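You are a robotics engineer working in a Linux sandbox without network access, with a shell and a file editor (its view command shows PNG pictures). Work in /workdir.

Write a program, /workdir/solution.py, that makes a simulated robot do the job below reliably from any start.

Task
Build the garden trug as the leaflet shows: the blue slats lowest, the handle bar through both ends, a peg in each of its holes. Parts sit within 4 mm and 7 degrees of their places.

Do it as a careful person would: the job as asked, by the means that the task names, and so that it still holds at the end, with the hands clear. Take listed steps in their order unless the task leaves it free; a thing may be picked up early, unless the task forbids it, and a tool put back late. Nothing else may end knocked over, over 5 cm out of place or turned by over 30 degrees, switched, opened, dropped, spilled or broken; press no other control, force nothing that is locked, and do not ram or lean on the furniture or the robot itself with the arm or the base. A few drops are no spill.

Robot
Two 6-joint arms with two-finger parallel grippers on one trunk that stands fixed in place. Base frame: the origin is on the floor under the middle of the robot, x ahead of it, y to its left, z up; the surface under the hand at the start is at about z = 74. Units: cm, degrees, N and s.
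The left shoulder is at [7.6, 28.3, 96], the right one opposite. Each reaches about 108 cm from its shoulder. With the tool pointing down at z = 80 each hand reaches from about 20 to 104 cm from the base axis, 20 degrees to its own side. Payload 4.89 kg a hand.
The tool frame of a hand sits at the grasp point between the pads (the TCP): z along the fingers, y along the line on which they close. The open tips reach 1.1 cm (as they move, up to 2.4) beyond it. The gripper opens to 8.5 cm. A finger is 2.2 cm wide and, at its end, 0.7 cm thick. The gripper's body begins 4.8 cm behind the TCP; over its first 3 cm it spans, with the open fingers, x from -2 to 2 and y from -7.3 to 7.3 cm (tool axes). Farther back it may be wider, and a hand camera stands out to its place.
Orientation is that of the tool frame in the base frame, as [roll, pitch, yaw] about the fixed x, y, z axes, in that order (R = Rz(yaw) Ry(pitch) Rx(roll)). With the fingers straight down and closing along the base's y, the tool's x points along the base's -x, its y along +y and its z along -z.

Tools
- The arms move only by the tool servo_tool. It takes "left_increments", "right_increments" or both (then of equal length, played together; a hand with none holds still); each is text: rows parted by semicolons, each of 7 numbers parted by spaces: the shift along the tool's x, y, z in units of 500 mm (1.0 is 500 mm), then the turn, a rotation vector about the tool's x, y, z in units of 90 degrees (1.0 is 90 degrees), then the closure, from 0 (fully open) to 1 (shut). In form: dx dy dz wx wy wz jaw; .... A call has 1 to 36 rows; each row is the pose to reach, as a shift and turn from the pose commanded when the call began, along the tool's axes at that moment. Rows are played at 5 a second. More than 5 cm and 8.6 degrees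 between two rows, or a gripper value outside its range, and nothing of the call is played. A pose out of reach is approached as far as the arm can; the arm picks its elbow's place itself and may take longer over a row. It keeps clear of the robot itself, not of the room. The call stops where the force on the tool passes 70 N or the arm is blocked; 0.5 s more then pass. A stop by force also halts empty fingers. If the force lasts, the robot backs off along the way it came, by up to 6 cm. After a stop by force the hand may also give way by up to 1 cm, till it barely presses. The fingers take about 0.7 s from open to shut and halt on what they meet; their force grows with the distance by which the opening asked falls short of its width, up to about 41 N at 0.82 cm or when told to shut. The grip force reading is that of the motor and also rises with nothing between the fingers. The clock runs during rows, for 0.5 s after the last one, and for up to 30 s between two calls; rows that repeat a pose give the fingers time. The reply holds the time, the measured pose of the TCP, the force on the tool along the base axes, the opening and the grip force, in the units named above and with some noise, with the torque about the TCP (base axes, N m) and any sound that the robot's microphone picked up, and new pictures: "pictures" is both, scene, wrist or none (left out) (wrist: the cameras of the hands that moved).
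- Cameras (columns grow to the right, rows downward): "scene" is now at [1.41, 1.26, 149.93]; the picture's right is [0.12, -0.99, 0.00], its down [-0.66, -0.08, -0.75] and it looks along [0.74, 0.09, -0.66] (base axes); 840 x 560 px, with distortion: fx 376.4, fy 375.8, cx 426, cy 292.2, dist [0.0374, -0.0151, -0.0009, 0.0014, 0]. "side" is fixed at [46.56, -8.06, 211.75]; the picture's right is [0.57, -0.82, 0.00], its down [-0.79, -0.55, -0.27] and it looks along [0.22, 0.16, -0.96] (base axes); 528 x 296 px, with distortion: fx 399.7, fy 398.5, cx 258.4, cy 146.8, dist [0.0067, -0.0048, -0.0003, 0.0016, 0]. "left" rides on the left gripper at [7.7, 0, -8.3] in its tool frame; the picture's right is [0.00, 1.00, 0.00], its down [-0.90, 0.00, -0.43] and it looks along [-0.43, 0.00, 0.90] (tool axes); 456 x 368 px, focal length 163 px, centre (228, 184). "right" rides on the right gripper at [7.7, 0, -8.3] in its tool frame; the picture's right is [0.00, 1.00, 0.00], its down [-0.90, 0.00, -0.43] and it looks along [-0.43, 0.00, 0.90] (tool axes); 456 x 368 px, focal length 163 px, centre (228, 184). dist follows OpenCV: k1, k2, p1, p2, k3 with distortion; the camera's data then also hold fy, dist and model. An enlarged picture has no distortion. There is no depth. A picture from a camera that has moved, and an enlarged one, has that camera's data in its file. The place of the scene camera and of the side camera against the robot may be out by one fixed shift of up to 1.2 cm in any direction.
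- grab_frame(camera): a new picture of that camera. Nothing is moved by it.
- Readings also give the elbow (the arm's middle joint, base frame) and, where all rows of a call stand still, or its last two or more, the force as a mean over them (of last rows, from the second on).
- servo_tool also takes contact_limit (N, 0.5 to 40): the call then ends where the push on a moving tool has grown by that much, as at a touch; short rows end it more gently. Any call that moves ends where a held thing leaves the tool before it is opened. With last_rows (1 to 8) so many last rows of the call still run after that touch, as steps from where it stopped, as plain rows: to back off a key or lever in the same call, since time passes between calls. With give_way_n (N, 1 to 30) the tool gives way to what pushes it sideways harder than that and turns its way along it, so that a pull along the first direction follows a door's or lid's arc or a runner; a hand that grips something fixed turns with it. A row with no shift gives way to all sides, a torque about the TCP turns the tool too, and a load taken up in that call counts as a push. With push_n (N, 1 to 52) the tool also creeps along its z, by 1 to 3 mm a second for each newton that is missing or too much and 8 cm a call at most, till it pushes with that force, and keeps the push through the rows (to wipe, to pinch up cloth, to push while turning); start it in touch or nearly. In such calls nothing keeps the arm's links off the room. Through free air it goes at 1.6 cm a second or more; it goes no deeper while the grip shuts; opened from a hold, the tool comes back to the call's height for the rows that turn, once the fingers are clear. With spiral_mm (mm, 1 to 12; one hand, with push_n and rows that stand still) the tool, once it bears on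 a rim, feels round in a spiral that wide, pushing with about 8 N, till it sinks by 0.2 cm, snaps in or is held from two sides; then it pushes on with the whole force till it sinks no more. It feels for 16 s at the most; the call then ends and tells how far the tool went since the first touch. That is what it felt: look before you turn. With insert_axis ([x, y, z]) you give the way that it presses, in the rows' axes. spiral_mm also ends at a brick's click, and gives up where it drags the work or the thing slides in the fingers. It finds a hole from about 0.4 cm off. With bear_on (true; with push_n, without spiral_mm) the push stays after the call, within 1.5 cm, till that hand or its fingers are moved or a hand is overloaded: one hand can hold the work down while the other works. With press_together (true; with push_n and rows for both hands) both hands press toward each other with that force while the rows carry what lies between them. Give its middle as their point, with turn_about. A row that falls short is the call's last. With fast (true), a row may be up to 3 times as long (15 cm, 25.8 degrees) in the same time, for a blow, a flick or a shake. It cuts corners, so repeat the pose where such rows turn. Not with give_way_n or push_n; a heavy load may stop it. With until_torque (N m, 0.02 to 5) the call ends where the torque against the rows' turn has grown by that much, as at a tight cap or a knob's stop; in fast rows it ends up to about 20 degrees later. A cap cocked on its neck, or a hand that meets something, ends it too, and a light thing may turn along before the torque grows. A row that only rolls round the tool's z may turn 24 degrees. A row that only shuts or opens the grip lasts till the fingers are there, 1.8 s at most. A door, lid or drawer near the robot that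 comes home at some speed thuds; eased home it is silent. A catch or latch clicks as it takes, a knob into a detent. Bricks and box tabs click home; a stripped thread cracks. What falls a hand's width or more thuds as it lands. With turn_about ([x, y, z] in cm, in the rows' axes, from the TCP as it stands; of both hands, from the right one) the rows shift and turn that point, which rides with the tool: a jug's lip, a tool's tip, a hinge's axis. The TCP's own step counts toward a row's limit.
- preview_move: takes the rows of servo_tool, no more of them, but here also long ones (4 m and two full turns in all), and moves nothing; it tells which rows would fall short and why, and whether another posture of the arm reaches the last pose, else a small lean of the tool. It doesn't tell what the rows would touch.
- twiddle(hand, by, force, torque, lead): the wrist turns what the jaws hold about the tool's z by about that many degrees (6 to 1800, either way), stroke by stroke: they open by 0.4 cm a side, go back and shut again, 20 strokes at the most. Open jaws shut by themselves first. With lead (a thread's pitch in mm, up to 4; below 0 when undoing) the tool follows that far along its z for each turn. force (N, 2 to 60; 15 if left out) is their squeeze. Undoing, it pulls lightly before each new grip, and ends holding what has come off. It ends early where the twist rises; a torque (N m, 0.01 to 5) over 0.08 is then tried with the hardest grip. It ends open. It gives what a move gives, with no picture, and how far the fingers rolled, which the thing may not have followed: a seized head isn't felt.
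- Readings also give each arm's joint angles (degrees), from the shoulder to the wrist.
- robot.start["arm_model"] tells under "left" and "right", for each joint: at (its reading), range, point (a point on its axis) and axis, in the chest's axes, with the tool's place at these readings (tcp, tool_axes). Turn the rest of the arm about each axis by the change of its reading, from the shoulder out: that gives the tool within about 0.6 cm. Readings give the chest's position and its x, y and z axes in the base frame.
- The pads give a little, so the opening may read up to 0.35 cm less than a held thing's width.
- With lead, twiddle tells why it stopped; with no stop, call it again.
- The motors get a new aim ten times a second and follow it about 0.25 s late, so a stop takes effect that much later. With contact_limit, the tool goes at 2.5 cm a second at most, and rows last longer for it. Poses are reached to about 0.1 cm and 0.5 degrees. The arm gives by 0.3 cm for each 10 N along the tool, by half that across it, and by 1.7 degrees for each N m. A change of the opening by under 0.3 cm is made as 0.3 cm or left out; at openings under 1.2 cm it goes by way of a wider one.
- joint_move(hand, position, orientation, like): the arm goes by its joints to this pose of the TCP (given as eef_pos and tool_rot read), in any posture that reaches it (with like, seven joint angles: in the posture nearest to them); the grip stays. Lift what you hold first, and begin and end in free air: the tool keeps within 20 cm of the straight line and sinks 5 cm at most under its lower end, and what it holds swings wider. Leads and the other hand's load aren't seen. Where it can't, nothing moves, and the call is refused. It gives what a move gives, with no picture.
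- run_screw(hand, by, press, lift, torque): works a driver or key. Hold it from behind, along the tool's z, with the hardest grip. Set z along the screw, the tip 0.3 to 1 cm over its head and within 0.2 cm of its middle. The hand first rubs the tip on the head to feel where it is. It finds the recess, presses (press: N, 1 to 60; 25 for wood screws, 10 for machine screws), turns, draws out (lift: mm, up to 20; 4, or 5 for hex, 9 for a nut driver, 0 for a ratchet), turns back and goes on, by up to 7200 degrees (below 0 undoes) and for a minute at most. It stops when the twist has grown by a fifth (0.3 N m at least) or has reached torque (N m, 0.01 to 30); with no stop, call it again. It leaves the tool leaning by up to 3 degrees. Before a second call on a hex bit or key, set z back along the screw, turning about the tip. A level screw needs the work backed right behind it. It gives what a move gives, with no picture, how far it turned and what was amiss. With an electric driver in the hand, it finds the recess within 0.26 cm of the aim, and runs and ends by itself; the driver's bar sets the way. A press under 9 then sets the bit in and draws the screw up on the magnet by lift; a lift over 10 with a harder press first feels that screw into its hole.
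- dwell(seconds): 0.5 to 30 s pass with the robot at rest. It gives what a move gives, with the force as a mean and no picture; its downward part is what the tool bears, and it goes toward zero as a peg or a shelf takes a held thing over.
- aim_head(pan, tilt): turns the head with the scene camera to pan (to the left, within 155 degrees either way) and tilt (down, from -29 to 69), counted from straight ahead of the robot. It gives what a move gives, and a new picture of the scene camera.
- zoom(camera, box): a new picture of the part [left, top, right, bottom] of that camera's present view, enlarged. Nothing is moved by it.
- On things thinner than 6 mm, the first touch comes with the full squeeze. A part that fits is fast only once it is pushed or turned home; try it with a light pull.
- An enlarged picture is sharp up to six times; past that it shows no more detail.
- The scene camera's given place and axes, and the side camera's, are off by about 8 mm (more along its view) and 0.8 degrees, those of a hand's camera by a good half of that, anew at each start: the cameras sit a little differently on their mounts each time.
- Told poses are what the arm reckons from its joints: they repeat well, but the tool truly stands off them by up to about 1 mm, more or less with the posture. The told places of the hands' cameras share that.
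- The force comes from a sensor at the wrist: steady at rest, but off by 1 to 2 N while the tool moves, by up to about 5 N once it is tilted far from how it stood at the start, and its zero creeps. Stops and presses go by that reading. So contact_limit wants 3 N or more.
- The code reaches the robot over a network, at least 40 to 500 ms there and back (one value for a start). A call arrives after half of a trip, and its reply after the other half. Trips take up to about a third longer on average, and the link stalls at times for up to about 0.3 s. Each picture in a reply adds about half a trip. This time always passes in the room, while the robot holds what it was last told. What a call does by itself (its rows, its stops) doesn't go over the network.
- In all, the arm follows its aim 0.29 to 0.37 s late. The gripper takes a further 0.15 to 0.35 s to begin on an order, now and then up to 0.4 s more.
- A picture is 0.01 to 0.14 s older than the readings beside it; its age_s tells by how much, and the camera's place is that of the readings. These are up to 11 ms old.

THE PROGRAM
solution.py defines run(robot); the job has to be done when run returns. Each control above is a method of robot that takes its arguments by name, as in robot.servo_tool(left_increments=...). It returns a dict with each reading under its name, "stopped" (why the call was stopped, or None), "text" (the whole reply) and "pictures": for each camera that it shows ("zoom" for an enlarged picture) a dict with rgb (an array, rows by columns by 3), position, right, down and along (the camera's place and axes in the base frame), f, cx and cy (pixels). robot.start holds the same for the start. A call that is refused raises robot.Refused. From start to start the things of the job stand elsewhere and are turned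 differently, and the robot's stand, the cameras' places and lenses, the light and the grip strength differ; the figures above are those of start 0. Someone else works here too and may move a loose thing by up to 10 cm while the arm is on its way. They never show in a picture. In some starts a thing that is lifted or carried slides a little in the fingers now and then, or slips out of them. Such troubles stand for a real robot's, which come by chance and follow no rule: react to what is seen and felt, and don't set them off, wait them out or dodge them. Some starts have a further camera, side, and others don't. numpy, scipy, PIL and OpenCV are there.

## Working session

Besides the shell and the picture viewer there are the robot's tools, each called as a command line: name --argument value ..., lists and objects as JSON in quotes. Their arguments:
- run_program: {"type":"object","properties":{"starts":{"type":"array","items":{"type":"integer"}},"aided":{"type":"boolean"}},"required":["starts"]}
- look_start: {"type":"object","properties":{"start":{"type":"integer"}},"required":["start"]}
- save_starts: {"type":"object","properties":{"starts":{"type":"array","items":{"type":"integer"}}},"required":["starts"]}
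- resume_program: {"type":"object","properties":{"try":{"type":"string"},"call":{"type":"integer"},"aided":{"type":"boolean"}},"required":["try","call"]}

Start 0 reads:
time: 0.0
left_eef_pos: [66.09, 35.59, 102.56]
left_tool_rot: [-180.0, 0.1, -180.0]
left_wrist_force: [0.0, 0.0, 0.0]
left_moment: [0.0, 0.0, 0.0]
left_width: 8.53
left_finger_force: 0.0
left_joint angles: [-6.8, 15.1, 0.0, 90.2, 105.3, 89.9, -6.8]
left_elbow: [17.09, 42.58, 137.02]
right_eef_pos: [62.53, -22.39, 111.61]
right_tool_rot: [-180.0, 0.0, 180.0]
right_wrist_force: [0.0, 0.0, 0.0]
right_moment: [0.0, 0.0, 0.0]
right_width: 8.53
right_finger_force: 0.1
right_joint angles: [6.2, 12.5, 0.0, 80.0, 92.4, 90.0, 6.2]
right_elbow: [15.0, -40.3, 137.5]
chest position: [-0.01, 0.0, 96.0]
chest axes: [[1.0, -0.0002, 0.0], [0.0002, 1.0, 0.0], [0.0, 0.0, 1.0]]
head pan, tilt: [7.2, 41.4]
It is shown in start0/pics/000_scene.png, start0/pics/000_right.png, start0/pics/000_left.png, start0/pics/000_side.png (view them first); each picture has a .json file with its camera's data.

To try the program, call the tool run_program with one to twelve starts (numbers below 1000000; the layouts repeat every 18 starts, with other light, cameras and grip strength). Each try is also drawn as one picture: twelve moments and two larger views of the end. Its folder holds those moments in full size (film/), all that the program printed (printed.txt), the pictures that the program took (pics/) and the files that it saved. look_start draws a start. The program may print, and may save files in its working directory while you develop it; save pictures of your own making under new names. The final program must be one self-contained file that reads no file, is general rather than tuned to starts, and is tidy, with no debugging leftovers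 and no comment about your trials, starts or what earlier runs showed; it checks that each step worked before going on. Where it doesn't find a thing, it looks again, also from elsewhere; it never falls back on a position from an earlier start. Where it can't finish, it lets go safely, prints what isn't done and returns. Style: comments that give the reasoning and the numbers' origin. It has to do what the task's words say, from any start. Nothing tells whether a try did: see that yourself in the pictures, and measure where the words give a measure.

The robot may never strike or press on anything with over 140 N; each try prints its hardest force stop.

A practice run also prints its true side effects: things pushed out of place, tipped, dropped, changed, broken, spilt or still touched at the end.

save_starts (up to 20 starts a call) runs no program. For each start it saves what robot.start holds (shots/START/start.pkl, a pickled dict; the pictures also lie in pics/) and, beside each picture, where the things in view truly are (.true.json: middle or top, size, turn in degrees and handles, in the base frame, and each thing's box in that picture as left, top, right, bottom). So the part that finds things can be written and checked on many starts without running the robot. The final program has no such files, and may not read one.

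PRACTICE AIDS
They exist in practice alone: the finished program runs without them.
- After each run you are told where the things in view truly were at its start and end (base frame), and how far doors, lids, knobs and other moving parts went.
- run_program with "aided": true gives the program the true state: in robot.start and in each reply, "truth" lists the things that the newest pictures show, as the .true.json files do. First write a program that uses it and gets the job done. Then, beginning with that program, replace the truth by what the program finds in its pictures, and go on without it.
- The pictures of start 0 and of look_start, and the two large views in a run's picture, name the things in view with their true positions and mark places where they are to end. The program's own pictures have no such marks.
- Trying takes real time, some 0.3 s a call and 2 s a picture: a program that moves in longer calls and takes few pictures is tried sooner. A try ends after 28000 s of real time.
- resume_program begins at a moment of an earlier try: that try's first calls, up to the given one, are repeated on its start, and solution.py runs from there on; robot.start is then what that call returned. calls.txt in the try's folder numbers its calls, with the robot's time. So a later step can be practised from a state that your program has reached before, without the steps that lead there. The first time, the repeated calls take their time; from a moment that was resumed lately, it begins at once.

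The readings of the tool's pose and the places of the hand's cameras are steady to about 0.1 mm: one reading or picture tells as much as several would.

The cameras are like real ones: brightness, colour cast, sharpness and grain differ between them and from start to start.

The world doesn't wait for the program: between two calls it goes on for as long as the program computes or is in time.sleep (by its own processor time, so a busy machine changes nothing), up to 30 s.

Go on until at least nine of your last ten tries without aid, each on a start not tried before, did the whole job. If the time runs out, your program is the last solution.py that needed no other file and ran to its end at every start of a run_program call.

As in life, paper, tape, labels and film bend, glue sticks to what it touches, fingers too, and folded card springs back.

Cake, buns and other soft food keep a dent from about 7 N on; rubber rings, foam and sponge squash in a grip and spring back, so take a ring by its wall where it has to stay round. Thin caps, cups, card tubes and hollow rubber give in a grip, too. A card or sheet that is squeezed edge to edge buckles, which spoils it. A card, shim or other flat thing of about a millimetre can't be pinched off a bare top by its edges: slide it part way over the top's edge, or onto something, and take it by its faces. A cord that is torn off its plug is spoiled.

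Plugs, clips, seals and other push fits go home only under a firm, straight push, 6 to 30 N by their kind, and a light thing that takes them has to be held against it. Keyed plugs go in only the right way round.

```bash
cd /workdir; ls -laR . | head -50; cat start0/pics/*.json; nproc; free -g; python3 -V; pip list 2>/dev/null
```

```text
.:
total 16
drwxr-xr-x  4 agent agent 4096 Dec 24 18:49 .
drwxr-xr-x 22 root  root  4096 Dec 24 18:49 ..
drwxr-xr-x  2 agent agent 4096 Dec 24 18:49 pics
drwxr-xr-x  3 agent agent 4096 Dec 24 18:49 start0

./pics:
total 8
drwxr-xr-x 2 agent agent 4096 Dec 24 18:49 .
drwxr-xr-x 4 agent agent 4096 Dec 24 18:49 ..

./start0:
total 12
drwxr-xr-x 3 agent agent 4096 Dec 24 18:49 .
drwxr-xr-x 4 agent agent 4096 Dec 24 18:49 ..
drwxr-xr-x 2 agent agent 4096 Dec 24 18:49 pics

./start0/pics:
total 1428
drwxr-xr-x 2 agent agent   4096 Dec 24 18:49 .
drwxr-xr-x 3 agent agent   4096 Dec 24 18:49 ..
-rw-r--r-- 1 agent agent    195 Jan  1  1970 000_left.json
-rw-r--r-- 1 agent agent 260616 Jan  1  1970 000_left.png
-rw-r--r-- 1 agent agent    194 Jan  1  1970 000_right.json
-rw-r--r-- 1 agent agent 249139 Jan  1  1970 000_right.png
-rw-r--r-- 1 agent agent    273 Jan  1  1970 000_scene.json
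-rw-r--r-- 1 agent agent 665271 Jan  1  1970 000_scene.png
-rw-r--r-- 1 agent agent    271 Jan  1  1970 000_side.json
-rw-r--r-- 1 agent agent 256957 Jan  1  1970 000_side.png
{"position": [58.49, 35.62, 110.96], "right": [0.0005, 1.0, -0.0007], "down": [0.9012, -0.0001, 0.4333], "along": [0.4333, -0.0008, -0.9012], "f": 163.4, "cx": 228.0, "cy": 184.0, "age_s": 0.031}{"position": [54.84, -22.37, 119.98], "right": [0.0003, 1.0, 0.0003], "down": [0.9022, -0.0004, 0.4313], "along": [0.4313, 0.0001, -0.9022], "f": 163.4, "cx": 228.0, "cy": 184.0, "age_s": 0.038}{"position": [1.41, 1.26, 149.93], "right": [0.1246, -0.9922, 0.0], "down": [-0.6564, -0.0824, -0.7499], "along": [0.7441, 0.0934, -0.6615], "f": 376.4, "cx": 426.0, "cy": 292.2, "fy": 375.8, "dist": [0.0374, -0.0151, -0.0009, 0.0014, 0], "model": "radial", "age_s": 0.019}{"position": [46.56, -8.06, 211.75], "right": [0.5716, -0.8206, 0.0], "down": [-0.7894, -0.5498, -0.273], "along": [0.224, 0.156, -0.962], "f": 399.7, "cx": 258.4, "cy": 146.8, "fy": 398.5, "dist": [0.0067, -0.0048, -0.0003, 0.0016, 0], "model": "radial", "age_s": 0.063}2
               total        used        free      shared  buff/cache   available
Mem:               3           0           3           0           0           3
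Swap:              0           0           0
Python 3.13.15
```

View /workdir/start0/pics/000_scene.png

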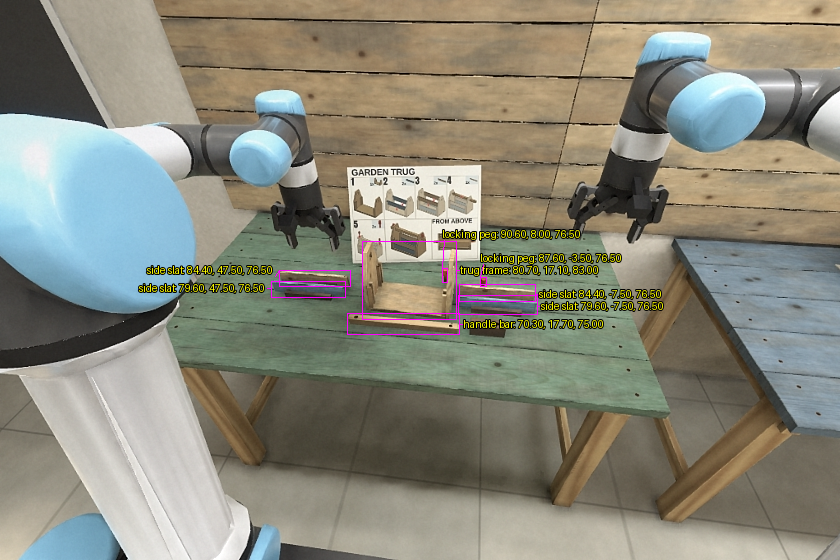

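View /workdir/start0/pics/000_right.png

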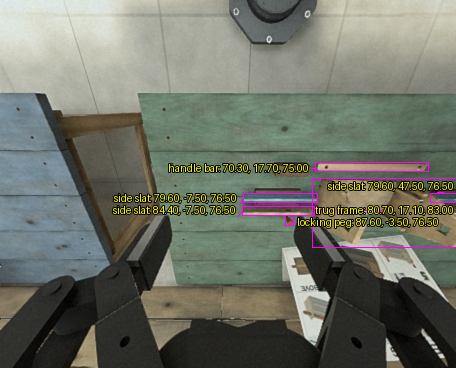

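View /workdir/start0/pics/000_left.png

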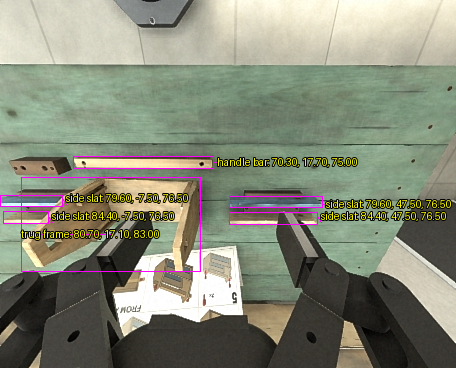

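View /workdir/start0/pics/000_side.png

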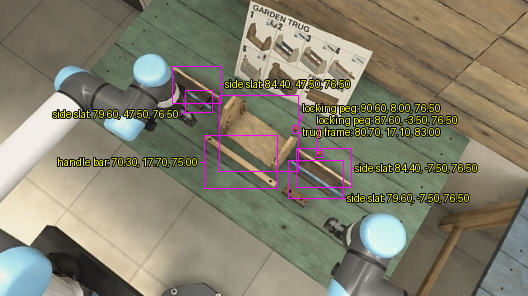

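save_starts --starts '[0,1,2,3,4,5,6,7,8,9,10,11,12,13,14,15,16,17]'

```text
shots/0: start.pkl, pics/000_scene.true.json, pics/000_right.true.json, pics/000_left.true.json, pics/000_side.true.json
shots/1: start.pkl, pics/000_scene.true.json, pics/000_right.true.json, pics/000_left.true.json, pics/000_side.true.json
shots/2: start.pkl, pics/000_scene.true.json, pics/000_right.true.json, pics/000_left.true.json, pics/000_side.true.json
shots/3: start.pkl, pics/000_scene.true.json, pics/000_right.true.json, pics/000_left.true.json, pics/000_side.true.json
shots/4: start.pkl, pics/000_scene.true.json, pics/000_right.true.json, pics/000_left.true.json, pics/000_side.true.json
shots/5: start.pkl, pics/000_scene.true.json, pics/000_right.true.json, pics/000_left.true.json, pics/000_side.true.json
shots/6: start.pkl, pics/000_scene.true.json, pics/000_right.true.json, pics/000_left.true.json, pics/000_side.true.json
shots/7: start.pkl, pics/000_scene.true.json, pics/000_right.true.json, pics/000_left.true.json, pics/000_side.true.json
shots/8: start.pkl, pics/000_scene.true.json, pics/000_right.true.json, pics/000_left.true.json, pics/000_side.true.json
shots/9: start.pkl, pics/000_scene.true.json, pics/000_right.true.json, pics/000_left.true.json, pics/000_side.true.json
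shots/10: start.pkl, pics/000_scene.true.json, pics/000_right.true.json, pics/000_left.true.json, pics/000_side.true.json
shots/11: start.pkl, pics/000_scene.true.json, pics/000_right.true.json, pics/000_left.true.json, pics/000_side.true.json
shots/12: start.pkl, pics/000_scene.true.json, pics/000_right.true.json, pics/000_left.true.json, pics/000_side.true.json
shots/13: start.pkl, pics/000_scene.true.json, pics/000_right.true.json, pics/000_left.true.json, pics/000_side.true.json
shots/14: start.pkl, pics/000_scene.true.json, pics/000_right.true.json, pics/000_left.true.json, pics/000_side.true.json
shots/15: start.pkl, pics/000_scene.true.json, pics/000_right.true.json, pics/000_left.true.json, pics/000_side.true.json
shots/16: start.pkl, pics/000_scene.true.json, pics/000_right.true.json, pics/000_left.true.json, pics/000_side.true.json
shots/17: start.pkl, pics/000_scene.true.json, pics/000_right.true.json, pics/000_left.true.json, pics/000_side.true.json
```

```bash
cd /workdir; python3 -c "
import numpy, scipy, cv2, PIL
print(numpy.__version__, scipy.__version__, cv2.__version__, PIL.__version__)
try:
    import matplotlib; print('mpl')
except Exception as e: print(e)
"; ls -R shots | head -40
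```

```text
2.3.5 1.16.1 4.12.0 12.3.0
No module named 'matplotlib'
shots:
0
1
10
11
12
13
14
15
16
17
2
3
4
5
6
7
8
9

shots/0:
pics
start.pkl

shots/0/pics:
000_left.json
000_left.png
000_left.true.json
000_right.json
000_right.png
000_right.true.json
000_scene.json
000_scene.png
000_scene.true.json
000_side.json
000_side.png
000_side.true.json

shots/1:
pics
```

```bash
cd /workdir; cat shots/0/pics/000_scene.true.json; echo; python3 -c "
import pickle
d=pickle.load(open('shots/0/start.pkl','rb'))
for k,v in d.items():
    if k=='pictures':
        for c,p in v.items(): print(c,{a:(b if a!='rgb' else b.shape) for a,b in p.items()})
    else: print(k,repr(v))
"
```

```text
{"time_s": 0.0, "things": [{"name": "trug frame", "centre": [80.7, 17.1, 83.0], "size": [24.0, 12.0, 18.0], "yaw": -92.0, "tilt": 0, "foot_top_z": [74.0, 92.0], "box": [362, 241, 456, 319]}, {"name": "side slat", "centre": [79.6, 47.5, 76.5], "size": [21.4, 0.9, 3.8], "yaw": -90.0, "tilt": 0, "foot_top_z": [74.6, 78.4], "box": [271, 281, 345, 297]}, {"name": "side slat", "centre": [79.6, -7.5, 76.5], "size": [21.4, 0.9, 3.8], "yaw": -90.0, "tilt": 0, "foot_top_z": [74.6, 78.4], "box": [458, 295, 537, 314]}, {"name": "side slat", "centre": [84.4, 47.5, 76.5], "size": [21.4, 0.9, 3.8], "yaw": -90.0, "tilt": 0, "foot_top_z": [74.6, 78.4], "box": [279, 270, 350, 286]}, {"name": "side slat", "centre": [84.4, -7.5, 76.5], "size": [21.4, 0.9, 3.8], "yaw": -90.0, "tilt": 0, "foot_top_z": [74.6, 78.4], "box": [459, 284, 535, 301]}, {"name": "handle bar", "centre": [70.3, 17.7, 75.0], "size": [30.4, 2.0, 2.0], "yaw": -90.0, "tilt": 0, "foot_top_z": [74.0, 76.0], "box": [347, 313, 459, 334]}, {"name": "locking peg", "centre": [87.6, -3.5, 76.5], "size": [1.6, 1.6, 5.0], "yaw": -131.0, "tilt": 0, "foot_top_z":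 [74.0, 79.0], "box": [480, 277, 486, 286]}, {"name": "locking peg", "centre": [90.6, 8.0, 76.5], "size": [1.6, 1.6, 5.0], "yaw": 162.0, "tilt": 0, "foot_top_z": [74.0, 79.0], "box": [442, 268, 447, 282]}]}
stopped None
text 'time: 0.0\nleft_eef_pos: [66.09, 35.59, 102.56]\nleft_tool_rot: [-180.0, 0.1, -180.0]\nleft_wrist_force: [0.0, 0.0, 0.0]\nleft_moment: [0.0, 0.0, 0.0]\nleft_width: 8.53\nleft_finger_force: 0.0\nleft_joint angles: [-6.8, 15.1, 0.0, 90.2, 105.3, 89.9, -6.8]\nleft_elbow: [17.09, 42.58, 137.02]\nright_eef_pos: [62.53, -22.39, 111.61]\nright_tool_rot: [-180.0, 0.0, 180.0]\nright_wrist_force: [0.0, 0.0, 0.0]\nright_moment: [0.0, 0.0, 0.0]\nright_width: 8.53\nright_finger_force: 0.1\nright_joint angles: [6.2, 12.5, 0.0, 80.0, 92.4, 90.0, 6.2]\nright_elbow: [15.0, -40.3, 137.5]\nchest position: [-0.01, 0.0, 96.0]\nchest axes: [[1.0, -0.0002, 0.0], [0.0002, 1.0, 0.0], [0.0, 0.0, 1.0]]\nhead pan, tilt: [7.2, 41.4]'
time 0.0
left_eef_pos [66.09, 35.59, 102.56]
left_tool_rot [-180.0, 0.1, -180.0]
left_wrist_force [0.0, 0.0, 0.0]
left_moment [0.0, 0.0, 0.0]
left_width 8.53
left_finger_force 0.0
left_joint angles [-6.8, 15.1, 0.0, 90.2, 105.3, 89.9, -6.8]
left_elbow [17.09, 42.58, 137.02]
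right_eef_pos [62.53, -22.39, 111.61]
right_tool_rot [-180.0, 0.0, 180.0]
right_wrist_force [0.0, 0.0, 0.0]
right_moment [0.0, 0.0, 0.0]
right_width 8.53
right_finger_force 0.1
right_joint angles [6.2, 12.5, 0.0, 80.0, 92.4, 90.0, 6.2]
right_elbow [15.0, -40.3, 137.5]
chest position [-0.01, 0.0, 96.0]
chest axes [[1.0, -0.0002, 0.0], [0.0002, 1.0, 0.0], [0.0, 0.0, 1.0]]
head pan, tilt [7.2, 41.4]
scene {'position': array([  1.41,   1.26, 149.93]), 'right': array([ 0.1246, -0.9922,  0.    ]), 'down': array([-0.6564, -0.0824, -0.7499]), 'along': array([ 0.7441,  0.0934, -0.6615]), 'f': 376.4, 'cx': 426.0, 'cy': 292.2, 'fy': 375.8, 'dist': array([ 0.0374, -0.0151, -0.0009,  0.0014,  0.    ]), 'model': 'radial', 'age_s': 0.019, 'rgb': (560, 840, 3)}
right {'position': array([ 54.84, -22.37, 119.98]), 'right': array([3.e-04, 1.e+00, 3.e-04]), 'down': array([ 9.022e-01, -4.000e-04,  4.313e-01]), 'along': array([ 4.313e-01,  1.000e-04, -9.022e-01]), 'f': 163.4, 'cx': 228.0, 'cy': 184.0, 'age_s': 0.038, 'rgb': (368, 456, 3)}
left {'position': array([ 58.49,  35.62, 110.96]), 'right': array([ 5.e-04,  1.e+00, -7.e-04]), 'down': array([ 9.012e-01, -1.000e-04,  4.333e-01]), 'along': array([ 4.333e-01, -8.000e-04, -9.012e-01]), 'f': 163.4, 'cx': 228.0, 'cy': 184.0, 'age_s': 0.031, 'rgb': (368, 456, 3)}
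side {'position': array([ 46.56,  -8.06, 211.75]), 'right': array([ 0.5716, -0.8206,  0.    ]), 'down': array([-0.7894, -0.5498, -0.273 ]), 'along': array([ 0.224,  0.156, -0.962]), 'f': 399.7, 'cx': 258.4, 'cy': 146.8, 'fy': 398.5, 'dist': array([ 0.0067, -0.0048, -0.0003,  0.0016,  0.    ]), 'model': 'radial', 'age_s': 0.063, 'rgb': (296, 528, 3)}
arm_model {'left': {'at': [-6.76, 15.07, 0.0, 90.16, 105.32, 89.94, -6.77], 'range': [[-170.0, 170.0], [-95.0, 112.0], [0.0, 0.0], [2.0, 164.0], [-66.0, 273.0], [-170.0, 170.0], [-175.0, 175.0]], 'point': [[6.0, 42.0, 0.0], [7.63, 28.3, 0.0], [7.63, 28.3, 0.0], [17.06, 42.61, 41.04], [54.62, 47.06, 30.74], [56.11, 34.45, 30.74], [66.06, 35.62, 20.76]], 'axis': [[0.0, 0.0, -1.0], [-0.1178, 0.993, 0.0], [0.0, 0.0, 0.0], [-0.1178, 0.993, 0.0], [0.1178, -0.993, 0.0], [0.993, 0.1178, 0.0017], [-0.0018, 0.0009, 1.0]], 'slides': [False, False, False, False, False, False, False], 'tcp': [66.08, 35.61, 6.55], 'tool_axes': [[-1.0, 0.0001, -0.0018], [0.0001, 1.0, -0.0009], [0.0018, -0.0009, -1.0]]}, 'right': {'at': [6.21, 12.46, 0.0, 79.99, 92.44, 90.0, 6.23], 'range': [[-170.0, 170.0], [-95.0, 112.0], [0.0, 0.0], [2.0, 164.0], [-66.0, 273.0], [-170.0, 170.0], [-175.0, 175.0]], 'point': [[6.0, -42.0, 0.0], [4.51, -28.28, 0.0], [4.51, -28.28, 0.0], [15.04, -40.31, 41.5], [53.98, -36.08, 39.82], [52.6, -23.45, 39.82], [62.54, -22.37, 29.82]], 'axis': [[0.0, 0.0, 1.0], [-0.1082, 0.9941, 0.0], [0.0, 0.0, 0.0], [-0.1082, 0.9941, 0.0], [0.1082, -0.9941, 0.0], [-0.9941, -0.1082, 0.0003], [-0.0003, -0.0001, -1.0]], 'slides': [False, False, False, False, False, False, False], 'tcp': [62.54, -22.37, 15.61], 'tool_axes': [[-1.0, 0.0004, 0.0003], [0.0004, 1.0, -0.0001], [-0.0003, -0.0001, -1.0]]}}
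```

```bash
cd /workdir; python3 -c "
import json,pickle
for s in range(18):
    d=pickle.load(open(f'shots/{s}/start.pkl','rb'))
    t=json.load(open(f'shots/{s}/pics/000_scene.true.json'))
    print('---',s,d['left_eef_pos'],d['right_eef_pos'],d['pictures']['scene']['position'],d.get('head pan, tilt'), d['chest position'])
    for o in (t if isinstance(t,list) else t.get('things',t)): print('   ',{k:v for k,v in o.items() if k!='box'})
" | cut -c1-220 | head -120
```

```text
--- 0 [66.09, 35.59, 102.56] [62.53, -22.39, 111.61] [  1.41   1.26 149.93] [7.2, 41.4] [-0.01, 0.0, 96.0]
    {'name': 'trug frame', 'centre': [80.7, 17.1, 83.0], 'size': [24.0, 12.0, 18.0], 'yaw': -92.0, 'tilt': 0, 'foot_top_z': [74.0, 92.0]}
    {'name': 'side slat', 'centre': [79.6, 47.5, 76.5], 'size': [21.4, 0.9, 3.8], 'yaw': -90.0, 'tilt': 0, 'foot_top_z': [74.6, 78.4]}
    {'name': 'side slat', 'centre': [79.6, -7.5, 76.5], 'size': [21.4, 0.9, 3.8], 'yaw': -90.0, 'tilt': 0, 'foot_top_z': [74.6, 78.4]}
    {'name': 'side slat', 'centre': [84.4, 47.5, 76.5], 'size': [21.4, 0.9, 3.8], 'yaw': -90.0, 'tilt': 0, 'foot_top_z': [74.6, 78.4]}
    {'name': 'side slat', 'centre': [84.4, -7.5, 76.5], 'size': [21.4, 0.9, 3.8], 'yaw': -90.0, 'tilt': 0, 'foot_top_z': [74.6, 78.4]}
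    {'name': 'handle bar', 'centre': [70.3, 17.7, 75.0], 'size': [30.4, 2.0, 2.0], 'yaw': -90.0, 'tilt': 0, 'foot_top_z': [74.0, 76.0]}
    {'name': 'locking peg', 'centre': [87.6, -3.5, 76.5], 'size': [1.6, 1.6, 5.0], 'yaw': -131.0, 'tilt': 0, 'foot_top_z': [74.0, 79.0]}
    {'name': 'locking peg', 'centre': [90.6, 8.0, 76.5], 'size': [1.6, 1.6, 5.0], 'yaw': 162.0, 'tilt': 0, 'foot_top_z': [74.0, 79.0]}
--- 1 [66.32, 26.8, 107.47] [63.62, -25.22, 109.56] [  1.37   1.06 149.83] [6.1, 42.0] [-0.01, 0.01, 96.0]
    {'name': 'trug frame', 'centre': [86.0, 20.8, 83.0], 'size': [24.0, 12.0, 18.0], 'yaw': -112.0, 'tilt': 0, 'foot_top_z': [74.0, 92.0]}
    {'name': 'side slat', 'centre': [84.6, 47.5, 76.5], 'size': [21.4, 0.9, 3.8], 'yaw': -90.0, 'tilt': 0, 'foot_top_z': [74.6, 78.4]}
    {'name': 'side slat', 'centre': [84.6, -7.5, 76.5], 'size': [21.4, 0.9, 3.8], 'yaw': -90.0, 'tilt': 0, 'foot_top_z': [74.6, 78.4]}
    {'name': 'side slat', 'centre': [89.4, 47.5, 76.5], 'size': [21.4, 0.9, 3.8], 'yaw': -90.0, 'tilt': 0, 'foot_top_z': [74.6, 78.4]}
    {'name': 'side slat', 'centre': [89.4, -7.5, 76.5], 'size': [21.4, 0.9, 3.8], 'yaw': -90.0, 'tilt': 0, 'foot_top_z': [74.6, 78.4]}
    {'name': 'handle bar', 'centre': [65.8, 19.7, 75.0], 'size': [30.4, 2.0, 2.0], 'yaw': -74.0, 'tilt': 0, 'foot_top_z': [74.0, 76.0]}
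    {'name': 'locking peg', 'centre': [95.0, -5.8, 76.5], 'size': [1.6, 1.6, 5.0], 'yaw': -10.0, 'tilt': 0, 'foot_top_z': [74.0, 79.0]}
    {'name': 'locking peg', 'centre': [66.4, -10.7, 76.5], 'size': [1.6, 1.6, 5.0], 'yaw': 166.0, 'tilt': 0, 'foot_top_z': [74.0, 79.0]}
--- 2 [66.69, 38.99, 105.47] [54.31, -13.85, 111.32] [1.4000e-01 4.3900e+00 1.4941e+02] [26.6, 44.4] [-0.0, 0.01, 95.98]
    {'name': 'trug frame', 'centre': [72.5, 21.5, 83.0], 'size': [24.0, 12.0, 18.0], 'yaw': -92.0, 'tilt': 0, 'foot_top_z': [74.0, 92.0]}
    {'name': 'side slat', 'centre': [69.6, 47.5, 76.5], 'size': [21.4, 0.9, 3.8], 'yaw': -90.0, 'tilt': 0, 'foot_top_z': [74.6, 78.4]}
    {'name': 'side slat', 'centre': [69.6, -7.5, 76.5], 'size': [21.4, 0.9, 3.8], 'yaw': -90.0, 'tilt': 0, 'foot_top_z': [74.6, 78.4]}
    {'name': 'side slat', 'centre': [74.4, 47.5, 76.5], 'size': [21.4, 0.9, 3.8], 'yaw': -90.0, 'tilt': 0, 'foot_top_z': [74.6, 78.4]}
    {'name': 'side slat', 'centre': [74.4, -7.5, 76.5], 'size': [21.4, 0.9, 3.8], 'yaw': -90.0, 'tilt': 0, 'foot_top_z': [74.6, 78.4]}
    {'name': 'handle bar', 'centre': [58.9, 19.3, 75.0], 'size': [30.4, 2.0, 2.0], 'yaw': -102.0, 'tilt': 0, 'foot_top_z': [74.0, 76.0]}
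    {'name': 'locking peg', 'centre': [63.3, 41.6, 76.5], 'size': [1.6, 1.6, 5.0], 'yaw': 113.0, 'tilt': 0, 'foot_top_z': [74.0, 79.0]}
    {'name': 'locking peg', 'centre': [85.4, -4.5, 76.5], 'size': [1.6, 1.6, 5.0], 'yaw': 110.0, 'tilt': 0, 'foot_top_z': [74.0, 79.0]}
    {'name': 'leaflet', 'centre': [94.6, 27.8, 87.3], 'size': [42.0, 19.3, 26.5], 'yaw': -83.0, 'tilt': 0, 'foot_top_z': [74.0, 100.5]}
--- 3 [63.44, 16.21, 105.28] [61.7, -33.12, 104.87] [  1.88  -0.61 150.76] [-3.3, 36.8] [-0.02, 0.0, 96.0]
    {'name': 'trug frame', 'centre': [81.8, 5.7, 83.0], 'size': [24.0, 12.0, 18.0], 'yaw': -75.0, 'tilt': 0, 'foot_top_z': [74.0, 92.0]}
    {'name': 'side slat', 'centre': [84.6, 32.5, 76.5], 'size': [21.4, 0.9, 3.8], 'yaw': -90.0, 'tilt': 0, 'foot_top_z': [74.6, 78.4]}
    {'name': 'side slat', 'centre': [84.6, -22.5, 76.5], 'size': [21.4, 0.9, 3.8], 'yaw': -90.0, 'tilt': 0, 'foot_top_z': [74.6, 78.4]}
    {'name': 'side slat', 'centre': [89.4, 32.5, 76.5], 'size': [21.4, 0.9, 3.8], 'yaw': -90.0, 'tilt': 0, 'foot_top_z': [74.6, 78.4]}
    {'name': 'side slat', 'centre': [89.4, -22.5, 76.5], 'size': [21.4, 0.9, 3.8], 'yaw': -90.0, 'tilt': 0, 'foot_top_z': [74.6, 78.4]}
    {'name': 'handle bar', 'centre': [65.2, 10.7, 75.0], 'size': [30.4, 2.0, 2.0], 'yaw': 94.0, 'tilt': 0, 'foot_top_z': [74.0, 76.0]}
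    {'name': 'locking peg', 'centre': [77.6, -29.2, 76.5], 'size': [1.6, 1.6, 5.0], 'yaw': 84.0, 'tilt': 0, 'foot_top_z': [74.0, 79.0]}
    {'name': 'locking peg', 'centre': [61.1, -9.9, 76.5], 'size': [1.6, 1.6, 5.0], 'yaw': 16.0, 'tilt': 0, 'foot_top_z': [74.0, 79.0]}
--- 4 [57.37, 30.97, 104.8] [54.56, -12.91, 103.61] [  0.42   2.48 148.77] [15.4, 48.3] [-0.0, -0.0, 95.98]
    {'name': 'trug frame', 'centre': [73.1, 17.5, 83.0], 'size': [24.0, 12.0, 18.0], 'yaw': -93.0, 'tilt': 0, 'foot_top_z': [74.0, 92.0]}
    {'name': 'side slat', 'centre': [74.6, 47.5, 76.5], 'size': [21.4, 0.9, 3.8], 'yaw': -90.0, 'tilt': 0, 'foot_top_z': [74.6, 78.4]}
    {'name': 'side slat', 'centre': [74.6, -7.5, 76.5], 'size': [21.4, 0.9, 3.8], 'yaw': -90.0, 'tilt': 0, 'foot_top_z': [74.6, 78.4]}
    {'name': 'side slat', 'centre': [79.4, 47.5, 76.5], 'size': [21.4, 0.9, 3.8], 'yaw': -90.0, 'tilt': 0, 'foot_top_z': [74.6, 78.4]}
    {'name': 'side slat', 'centre': [79.4, -7.5, 76.5], 'size': [21.4, 0.9, 3.8], 'yaw': -90.0, 'tilt': 0, 'foot_top_z': [74.6, 78.4]}
    {'name': 'handle bar', 'centre': [56.6, -0.9, 75.0], 'size': [30.4, 2.0, 2.0], 'yaw': 68.0, 'tilt': 0, 'foot_top_z': [74.0, 76.0]}
    {'name': 'locking peg', 'centre': [83.6, 33.2, 76.5], 'size': [1.6, 1.6, 5.0], 'yaw': 52.0, 'tilt': 0, 'foot_top_z': [74.0, 79.0]}
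    {'name': 'locking peg', 'centre': [85.1, 3.0, 76.5], 'size': [1.6, 1.6, 5.0], 'yaw': 136.0, 'tilt': 0, 'foot_top_z': [74.0, 79.0]}
--- 5 [51.59, 21.87, 109.48] [50.79, -23.69, 109.26] [  1.46   0.   149.87] [0.0, 41.8] [0.0, -0.0, 96.01]
    {'name': 'trug frame', 'centre': [78.7, 16.1, 83.0], 'size': [24.0, 12.0, 18.0], 'yaw': -87.0, 'tilt': 0, 'foot_top_z': [74.0, 92.0]}
    {'name': 'side slat', 'centre': [74.6, 42.5, 76.5], 'size': [21.4, 0.9, 3.8], 'yaw': -90.0, 'tilt': 0, 'foot_top_z': [74.6, 78.4]}
    {'name': 'side slat', 'centre': [74.6, -12.5, 76.5], 'size': [21.4, 0.9, 3.8], 'yaw': -90.0, 'tilt': 0, 'foot_top_z': [74.6, 78.4]}
    {'name': 'side slat', 'centre': [79.4, 42.5, 76.5], 'size': [21.4, 0.9, 3.8], 'yaw': -90.0, 'tilt': 0, 'foot_top_z': [74.6, 78.4]}
    {'name': 'side slat', 'centre': [79.4, -12.5, 76.5], 'size': [21.4, 0.9, 3.8], 'yaw': -90.0, 'tilt': 0, 'foot_top_z': [74.6, 78.4]}
    {'name': 'handle bar', 'centre': [54.9, 21.4, 75.0], 'size': [30.4, 2.0, 2.0], 'yaw': 88.0, 'tilt': 0, 'foot_top_z': [74.0, 76.0]}
    {'name': 'locking peg', 'centre': [83.0, -4.7, 76.5], 'size': [1.6, 1.6, 5.0], 'yaw': 93.0, 'tilt': 0, 'foot_top_z': [74.0, 79.0]}
    {'name': 'locking peg', 'centre': [64.2, 8.3, 76.5], 'size': [1.6, 1.6, 5.0], 'yaw': -134.0, 'tilt': 0, 'foot_top_z': [74.0, 79.0]}
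--- 6 [49.63, 26.15, 109.49] [63.34, -17.29, 102.81] [  1.27   1.42 149.72] [8.2, 42.6] [-0.01, -0.0, 96.0]
    {'name': 'trug frame', 'centre': [79.1, 22.0, 83.0], 'size': [24.0, 12.0, 18.0], 'yaw': -90.0, 'tilt': 0, 'foot_top_z': [74.0, 92.0]}
    {'name': 'side slat', 'centre': [79.6, 47.5, 76.5], 'size': [21.4, 0.9, 3.8], 'yaw': -90.0, 'tilt': 0, 'foot_top_z': [74.6, 78.4]}
    {'name': 'side slat', 'centre': [79.6, -7.5, 76.5], 'size': [21.4, 0.9, 3.8], 'yaw': -90.0, 'tilt': 0, 'foot_top_z': [74.6, 78.4]}
    {'name': 'side slat', 'centre': [84.4, 47.5, 76.5], 'size': [21.4, 0.9, 3.8], 'yaw': -90.0, 'tilt': 0, 'foot_top_z': [74.6, 78.4]}
    {'name': 'side slat', 'centre': [84.4, -7.5, 76.5], 'size': [21.4, 0.9, 3.8], 'yaw': -90.0, 'tilt': 0, 'foot_top_z': [74.6, 78.4]}
    {'name': 'handle bar', 'centre': [66.3, 24.9, 75.0], 'size': [30.4, 2.0, 2.0], 'yaw': -102.0, 'tilt': 0, 'foot_top_z': [74.0, 76.0]}
    {'name': 'locking peg', 'centre': [91.5, -6.9, 76.5], 'size': [1.6, 1.6, 5.0], 'yaw': -28.0, 'tilt': 0, 'foot_top_z': [74.0, 79.0]}
    {'name': 'locking peg', 'centre': [89.6, 5.6, 76.5], 'size': [1.6, 1.6, 5.0], 'yaw': 142.0, 'tilt': 0, 'foot_top_z': [74.0, 79.0]}
--- 7 [57.56, 21.98, 109.9] [61.91, -28.58, 112.68] [  1.16   0.7  149.4 ] [4.1, 44.5] [0.01, -0.01, 96.0]
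    {'name': 'trug frame', 'centre': [74.0, 12.6, 83.0], 'size': [24.0, 12.0, 18.0], 'yaw': -93.0, 'tilt': 0, 'foot_top_z': [74.0, 92.0]}
    {'name': 'side slat', 'centre': [74.6, 37.5, 76.5], 'size': [21.4, 0.9, 3.8], 'yaw': -90.0, 'tilt': 0, 'foot_top_z': [74.6, 78.4]}
    {'name': 'side slat', 'centre': [74.6, -17.5, 76.5], 'size': [21.4, 0.9, 3.8], 'yaw': -90.0, 'tilt': 0, 'foot_top_z': [74.6, 78.4]}
    {'name': 'side slat', 'centre': [79.4, 37.5, 76.5], 'size': [21.4, 0.9, 3.8], 'yaw': -90.0, 'tilt': 0, 'foot_top_z': [74.6, 78.4]}
    {'name': 'side slat', 'centre': [79.4, -17.5, 76.5], 'size': [21.4, 0.9, 3.8], 'yaw': -90.0, 'tilt': 0, 'foot_top_z': [74.6, 78.4]}
    {'name': 'handle bar', 'centre': [60.8, 19.8, 75.0], 'size': [30.4, 2.0, 2.0], 'yaw': -104.0, 'tilt': 0, 'foot_top_z': [74.0, 76.0]}
    {'name': 'locking peg', 'centre': [83.1, 1.3, 76.5], 'size': [1.6, 1.6, 5.0], 'yaw': 67.0, 'tilt': 0, 'foot_top_z': [74.0, 79.0]}
    {'name': 'locking peg', 'centre': [60.7, -2.2, 76.5], 'size': [1.6, 1.6, 5.0], 'yaw': -81.0, 'tilt': 0, 'foot_top_z': [74.0, 79.0]}
--- 8 [56.93, 30.56, 105.1] [62.45, -29.56, 108.55] [  1.17   1.11 149.48] [6.5, 44.0] [-0.01, -0.01, 96.01]
    {'name': 'trug frame', 'centre': [75.9, 13.6, 83.0], 'size': [24.0, 12.0, 18.0], 'yaw': -107.0, 'tilt': 0, 'foot_top_z': [74.0, 92.0]}
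    {'name': 'side slat', 'centre': [74.6, 42.5, 76.5], 'size': [21.4, 0.9, 3.8], 'yaw': -90.0, 'tilt': 0, 'foot_top_z': [74.6, 78.4]}
    {'name': 'side slat', 'centre': [74.6, -12.5, 76.5], 'size': [21.4, 0.9, 3.8], 'yaw': -90.0, 'tilt': 0, 'foot_top_z': [74.6, 78.4]}
    {'name': 'side slat', 'centre': [79.4, 42.5, 76.5], 'size': [21.4, 0.9, 3.8], 'yaw': -90.0, 'tilt': 0, 'foot_top_z': [74.6, 78.4]}
    {'name': 'side slat', 'centre': [79.4, -12.5, 76.5], 'size': [21.4, 0.9, 3.8], 'yaw': -90.0, 'tilt': 0, 'foot_top_z': [74.6, 78.4]}
    {'name': 'handle bar', 'centre': [59.3, 34.9, 75.0], 'size': [30.4, 2.0, 2.0], 'yaw': 79.0, 'tilt': 0, 'foot_top_z': [74.0, 76.0]}
    {'name': 'locking peg', 'centre': [62.7, -2.8, 76.5], 'size': [1.6, 1.6, 5.0], 'yaw': 147.0, 'tilt': 0, 'foot_top_z': [74.0, 79.0]}
    {'name': 'locking peg', 'centre': [58.7, 12.3, 76.5], 'size': [1.6, 1.6, 5.0], 'yaw': -87.0, 'tilt': 0, 'foot_top_z': [74.0, 79.0]}
--- 9 [57.25, 32.68, 112.52] [58.96, -14.54, 112.13] [  1.29   1.99 149.95] [11.3, 41.3] [0.01, -0.01, 95.99]
    {'name': 'trug frame', 'centre': [91.1, 17.6, 83.0], 'size': [24.0, 12.0, 18.0], 'yaw': -83.0, 'tilt': 0, 'foot_top_z': [74.0, 92.0]}
    {'name': 'side slat', 'centre': [89.6, 47.5, 76.5], 'size': [21.4, 0.9, 3.8], 'yaw': -90.0, 'tilt': 0, 'foot_top_z': [74.6, 78.4]}
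    {'name': 'side slat', 'centre': [89.6, -7.5, 76.5], 'size': [21.4, 0.9, 3.8], 'yaw': -90.0, 'tilt': 0, 'foot_top_z': [74.6, 78.4]}
    {'name': 'side slat', 'centre': [94.4, 47.5, 76.5], 'size': [21.4, 0.9, 3.8], 'yaw': -90.0, 'tilt': 0, 'foot_top_z': [74.6, 78.4]}
    {'name': 'side slat', 'centre': [94.4, -7.5, 76.5], 'size': [21.4, 0.9, 3.8], 'yaw': -90.0, 'tilt': 0, 'foot_top_z': [74.6, 78.4]}
    {'name': 'handle bar', 'centre': [70.4, 22.8, 75.0], 'size': [30.4, 2.0, 2.0], 'yaw': 84.0, 'tilt': 0, 'foot_top_z': [74.0, 76.0]}
    {'name': 'locking peg', 'centre': [78.6, 15.5, 76.5], 'size': [1.6, 1.6, 5.0], 'yaw': -129.0, 'tilt': 0, 'foot_top_z': [74.0, 79.0]}
    {'name': 'locking peg', 'centre': [83.3, -13.5, 76.5], 'size': [1.6, 1.6, 5.0], 'yaw': -171.0, 'tilt': 0, 'foot_top_z': [74.0, 79.0]}
--- 10 [64.17, 27.08, 108.92] [57.17, -24.54, 105.2] [  1.1    1.22 149.41] [7.2, 44.4] [-0.01, -0.01, 96.0]
    {'name': 'trug frame', 'centre': [82.0, 9.3, 83.0], 'size': [24.0, 12.0, 18.0], 'yaw': 96.0, 'tilt': 0, 'foot_top_z': [74.0, 92.0]}
    {'name': 'side slat', 'centre': [79.6, 37.5, 76.5], 'size': [21.4, 0.9, 3.8], 'yaw': -90.0, 'tilt': 0, 'foot_top_z': [74.6, 78.4]}
    {'name': 'side slat', 'centre': [79.6, -17.5, 76.5], 'size': [21.4, 0.9, 3.8], 'yaw': -90.0, 'tilt': 0, 'foot_top_z': [74.6, 78.4]}
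    {'name': 'side slat', 'centre': [84.4, 37.5, 76.5], 'size': [21.4, 0.9, 3.8], 'yaw': -90.0, 'tilt': 0, 'foot_top_z': [74.6, 78.4]}
    {'name': 'side slat', 'centre': [84.4, -17.5, 76.5], 'size': [21.4, 0.9, 3.8], 'yaw': -90.0, 'tilt': 0, 'foot_top_z': [74.6, 78.4]}
    {'name': 'handle bar', 'centre': [62.1, 5.8, 75.0], 'size': [30.4, 2.0, 2.0], 'yaw': -61.0, 'tilt': 0, 'foot_top_z': [74.0, 76.0]}
    {'name': 'locking peg', 'centre': [64.2, -15.2, 76.5], 'size': [1.6, 1.6, 5.0], 'yaw': 6.0, 'tilt': 0, 'foot_top_z': [74.0, 79.0]}
    {'name': 'locking peg', 'centre': [93.7, -17.1, 76.5], 'size': [1.6, 1.6, 5.0], 'yaw': -36.0, 'tilt': 0, 'foot_top_z': [74.0, 79.0]}
--- 11 [67.69, 41.14, 108.91] [54.14, -14.57, 111.84] [  1.44   0.72 149.9 ] [4.1, 41.6] [0.0, 0.01, 96.02]
    {'name': 'trug frame', 'centre': [85.4, 22.2, 83.0], 'size': [24.0, 12.0, 18.0], 'yaw': -89.0, 'tilt': 0, 'foot_top_z': [74.0, 92.0]}
    {'name': 'side slat', 'centre': [84.6, 52.5, 76.5], 'size': [21.4, 0.9, 3.8], 'yaw': -90.0, 'tilt': 0, 'foot_top_z': [74.6, 78.4]}
    {'name': 'side slat', 'centre': [84.6, -2.5, 76.5], 'size': [21.4, 0.9, 3.8], 'yaw': -90.0, 'tilt': 0, 'foot_top_z': [74.6, 78.4]}
    {'name': 'side slat', 'centre': [89.4, 52.5, 76.5], 'size': [21.4, 0.9, 3.8], 'yaw': -90.0, 'tilt': 0, 'foot_top_z': [74.6, 78.4]}
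    {'name': 'side slat', 'centre': [89.4, -2.5, 76.5], 'size': [21.4, 0.9, 3.8], 'yaw': -90.0, 'tilt': 0, 'foot_top_z': [74.6, 78.4]}
    {'name': 'handle bar', 'centre': [68.8, 10.4, 75.0], 'size': [30.4, 2.0, 2.0], 'yaw': -86.0, 'tilt': 0, 'foot_top_z': [74.0, 76.0]}
    {'name': 'locking peg', 'centre': [73.5, 17.4, 76.5], 'size': [1.6, 1.6, 5.0], 'yaw': -34.0, 'tilt': 0, 'foot_top_z': [74.0, 79.0]}
    {'name': 'locking peg', 'centre': [73.3, 13.6, 76.5], 'size': [1.6, 1.6, 5.0], 'yaw': 168.0, 'tilt': 0, 'foot_top_z': [74.0, 79.0]}
--- 12 [52.97, 28.03, 104.17] [54.52, -13.03, 111.1] [  0.99   1.49 149.28] [8.8, 45.2] [0.01, -0.0, 96.01]
    {'name': 'trug frame', 'centre': [74.0, 20.0, 83.0], 'size': [24.0, 12.0, 18.0], 'yaw': -90.0, 'tilt': 0, 'foot_top_z': [74.0, 92.0]}
    {'name': 'side slat', 'centre': [74.6, 47.5, 76.5], 'size': [21.4, 0.9, 3.8], 'yaw': -90.0, 'tilt': 0, 'foot_top_z': [74.6, 78.4]}
    {'name': 'side slat', 'centre': [74.6, -7.5, 76.5], 'size': [21.4, 0.9, 3.8], 'yaw': -90.0, 'tilt': 0, 'foot_top_z': [74.6, 78.4]}
    {'name': 'side slat', 'centre': [79.4, 47.5, 76.5], 'size': [21.4, 0.9, 3.8], 'yaw': -90.0, 'tilt': 0, 'foot_top_z': [74.6, 78.4]}
    {'name': 'side slat', 'centre': [79.4, -7.5, 76.5], 'size': [21.4, 0.9, 3.8], 'yaw': -90.0, 'tilt': 0, 'foot_top_z': [74.6, 78.4]}
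    {'name': 'handle bar', 'centre': [64.0, 20.6, 75.0], 'size': [30.4, 2.0, 2.0], 'yaw': 86.0, 'tilt': 0, 'foot_top_z': [74.0, 76.0]}
    {'name': 'locking peg', 'centre': [55.4, 12.1, 76.5], 'size': [1.6, 1.6, 5.0], 'yaw': 72.0, 'tilt': 0, 'foot_top_z': [74.0, 79.0]}
    {'name': 'locking peg', 'centre': [82.6, 12.1, 76.5], 'size': [1.6, 1.6, 5.0], 'yaw': 145.0, 'tilt': 0, 'foot_top_z': [74.0, 79.0]}
--- 13 [58.37, 25.41, 109.5] [57.08, -18.38, 108.23] [  1.46   2.12 150.29] [11.9, 39.4] [0.01, 0.01, 96.0]
    {'name': 'trug frame', 'centre': [83.3, 21.3, 83.0], 'size': [24.0, 12.0, 18.0], 'yaw': -92.0, 'tilt': 0, 'foot_top_z': [74.0, 92.0]}
```

```bash
cd /workdir; mkdir -p tmp; python3 -c "
import cv2,numpy as np,json
ims=[]
for s in range(18):
    im=cv2.imread(f'shots/{s}/pics/000_scene.png')
    t=json.load(open(f'shots/{s}/pics/000_scene.true.json'))['things']
    b=[o['box'] for o in t if o['name']=='trug frame'][0]
    cx,cy=(b[0]+b[2])//2,(b[1]+b[3])//2
    x0=max(0,cx-200);y0=max(0,cy-120)
    c=im[y0:y0+240,x0:x0+400]
    c=cv2.resize(c,(800,480),interpolation=cv2.INTER_CUBIC)
    cv2.putText(c,str(s),(5,25),0,1,(0,0,255),2)
    ims.append(c)
for k in range(3):
    g=ims[6*k:6*k+6]
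    cv2.imwrite(f'tmp/ov{k}.png',np.vstack([np.hstack(g[i:i+2]) for i in (0,2,4)]))
"; python3 -c "
import json,pickle
for s in range(13,18):
    d=pickle.load(open(f'/workdir/shots/{s}/start.pkl','rb'))
    t=json.load(open(f'/workdir/shots/{s}/pics/000_scene.true.json'))
    print('---',s,d['left_eef_pos'],d['right_eef_pos'])
    for o in t['things']: print('   ',o['name'],o['centre'],o['yaw'])
"
```

```text
--- 13 [58.37, 25.41, 109.5] [57.08, -18.38, 108.23]
    trug frame [83.3, 21.3, 83.0] -92.0
    side slat [84.6, 47.5, 76.5] -90.0
    side slat [84.6, -7.5, 76.5] -90.0
    side slat [89.4, 47.5, 76.5] -90.0
    side slat [89.4, -7.5, 76.5] -90.0
    handle bar [72.6, 25.5, 75.0] -89.0
    locking peg [95.1, 20.5, 76.5] 56.0
    locking peg [99.3, -11.9, 76.5] -94.0
--- 14 [55.42, 39.43, 106.7] [53.25, -17.51, 109.82]
    trug frame [86.4, 22.0, 83.0] -101.0
    side slat [84.6, 47.5, 76.5] -90.0
    side slat [84.6, -7.5, 76.5] -90.0
    side slat [89.4, 47.5, 76.5] -90.0
    side slat [89.4, -7.5, 76.5] -90.0
    handle bar [67.4, 30.5, 75.0] 98.0
    locking peg [74.3, 21.7, 76.5] 32.0
    locking peg [75.4, 3.8, 76.5] -93.0
--- 15 [52.73, 18.88, 107.88] [61.89, -22.55, 105.96]
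    trug frame [79.5, 10.9, 83.0] -90.0
    side slat [84.6, 37.5, 76.5] -90.0
    side slat [84.6, -17.5, 76.5] -90.0
    side slat [89.4, 37.5, 76.5] -90.0
    side slat [89.4, -17.5, 76.5] -90.0
    handle bar [71.0, 10.0, 75.0] -90.0
    locking peg [64.0, -3.1, 76.5] 164.0
    locking peg [93.5, 0.2, 76.5] 16.0
--- 16 [52.06, 20.85, 106.05] [60.05, -19.96, 102.75]
    trug frame [82.1, 15.6, 83.0] -76.0
    side slat [79.6, 42.5, 76.5] -90.0
    side slat [79.6, -12.5, 76.5] -90.0
    side slat [84.4, 42.5, 76.5] -90.0
    side slat [84.4, -12.5, 76.5] -90.0
    handle bar [62.9, 22.9, 75.0] -86.0
    locking peg [55.4, -8.7, 76.5] -165.0
    locking peg [75.7, -24.2, 76.5] -14.0
--- 17 [54.09, 14.69, 111.12] [68.54, -37.14, 106.01]
    trug frame [79.8, 9.3, 83.0] -89.0
    side slat [79.6, 37.5, 76.5] -90.0
    side slat [79.6, -17.5, 76.5] -90.0
    side slat [84.4, 37.5, 76.5] -90.0
    side slat [84.4, -17.5, 76.5] -90.0
    handle bar [68.4, 9.0, 75.0] -90.0
    locking peg [61.3, -18.6, 76.5] 44.0
    locking peg [64.7, 0.8, 76.5] 78.0
```

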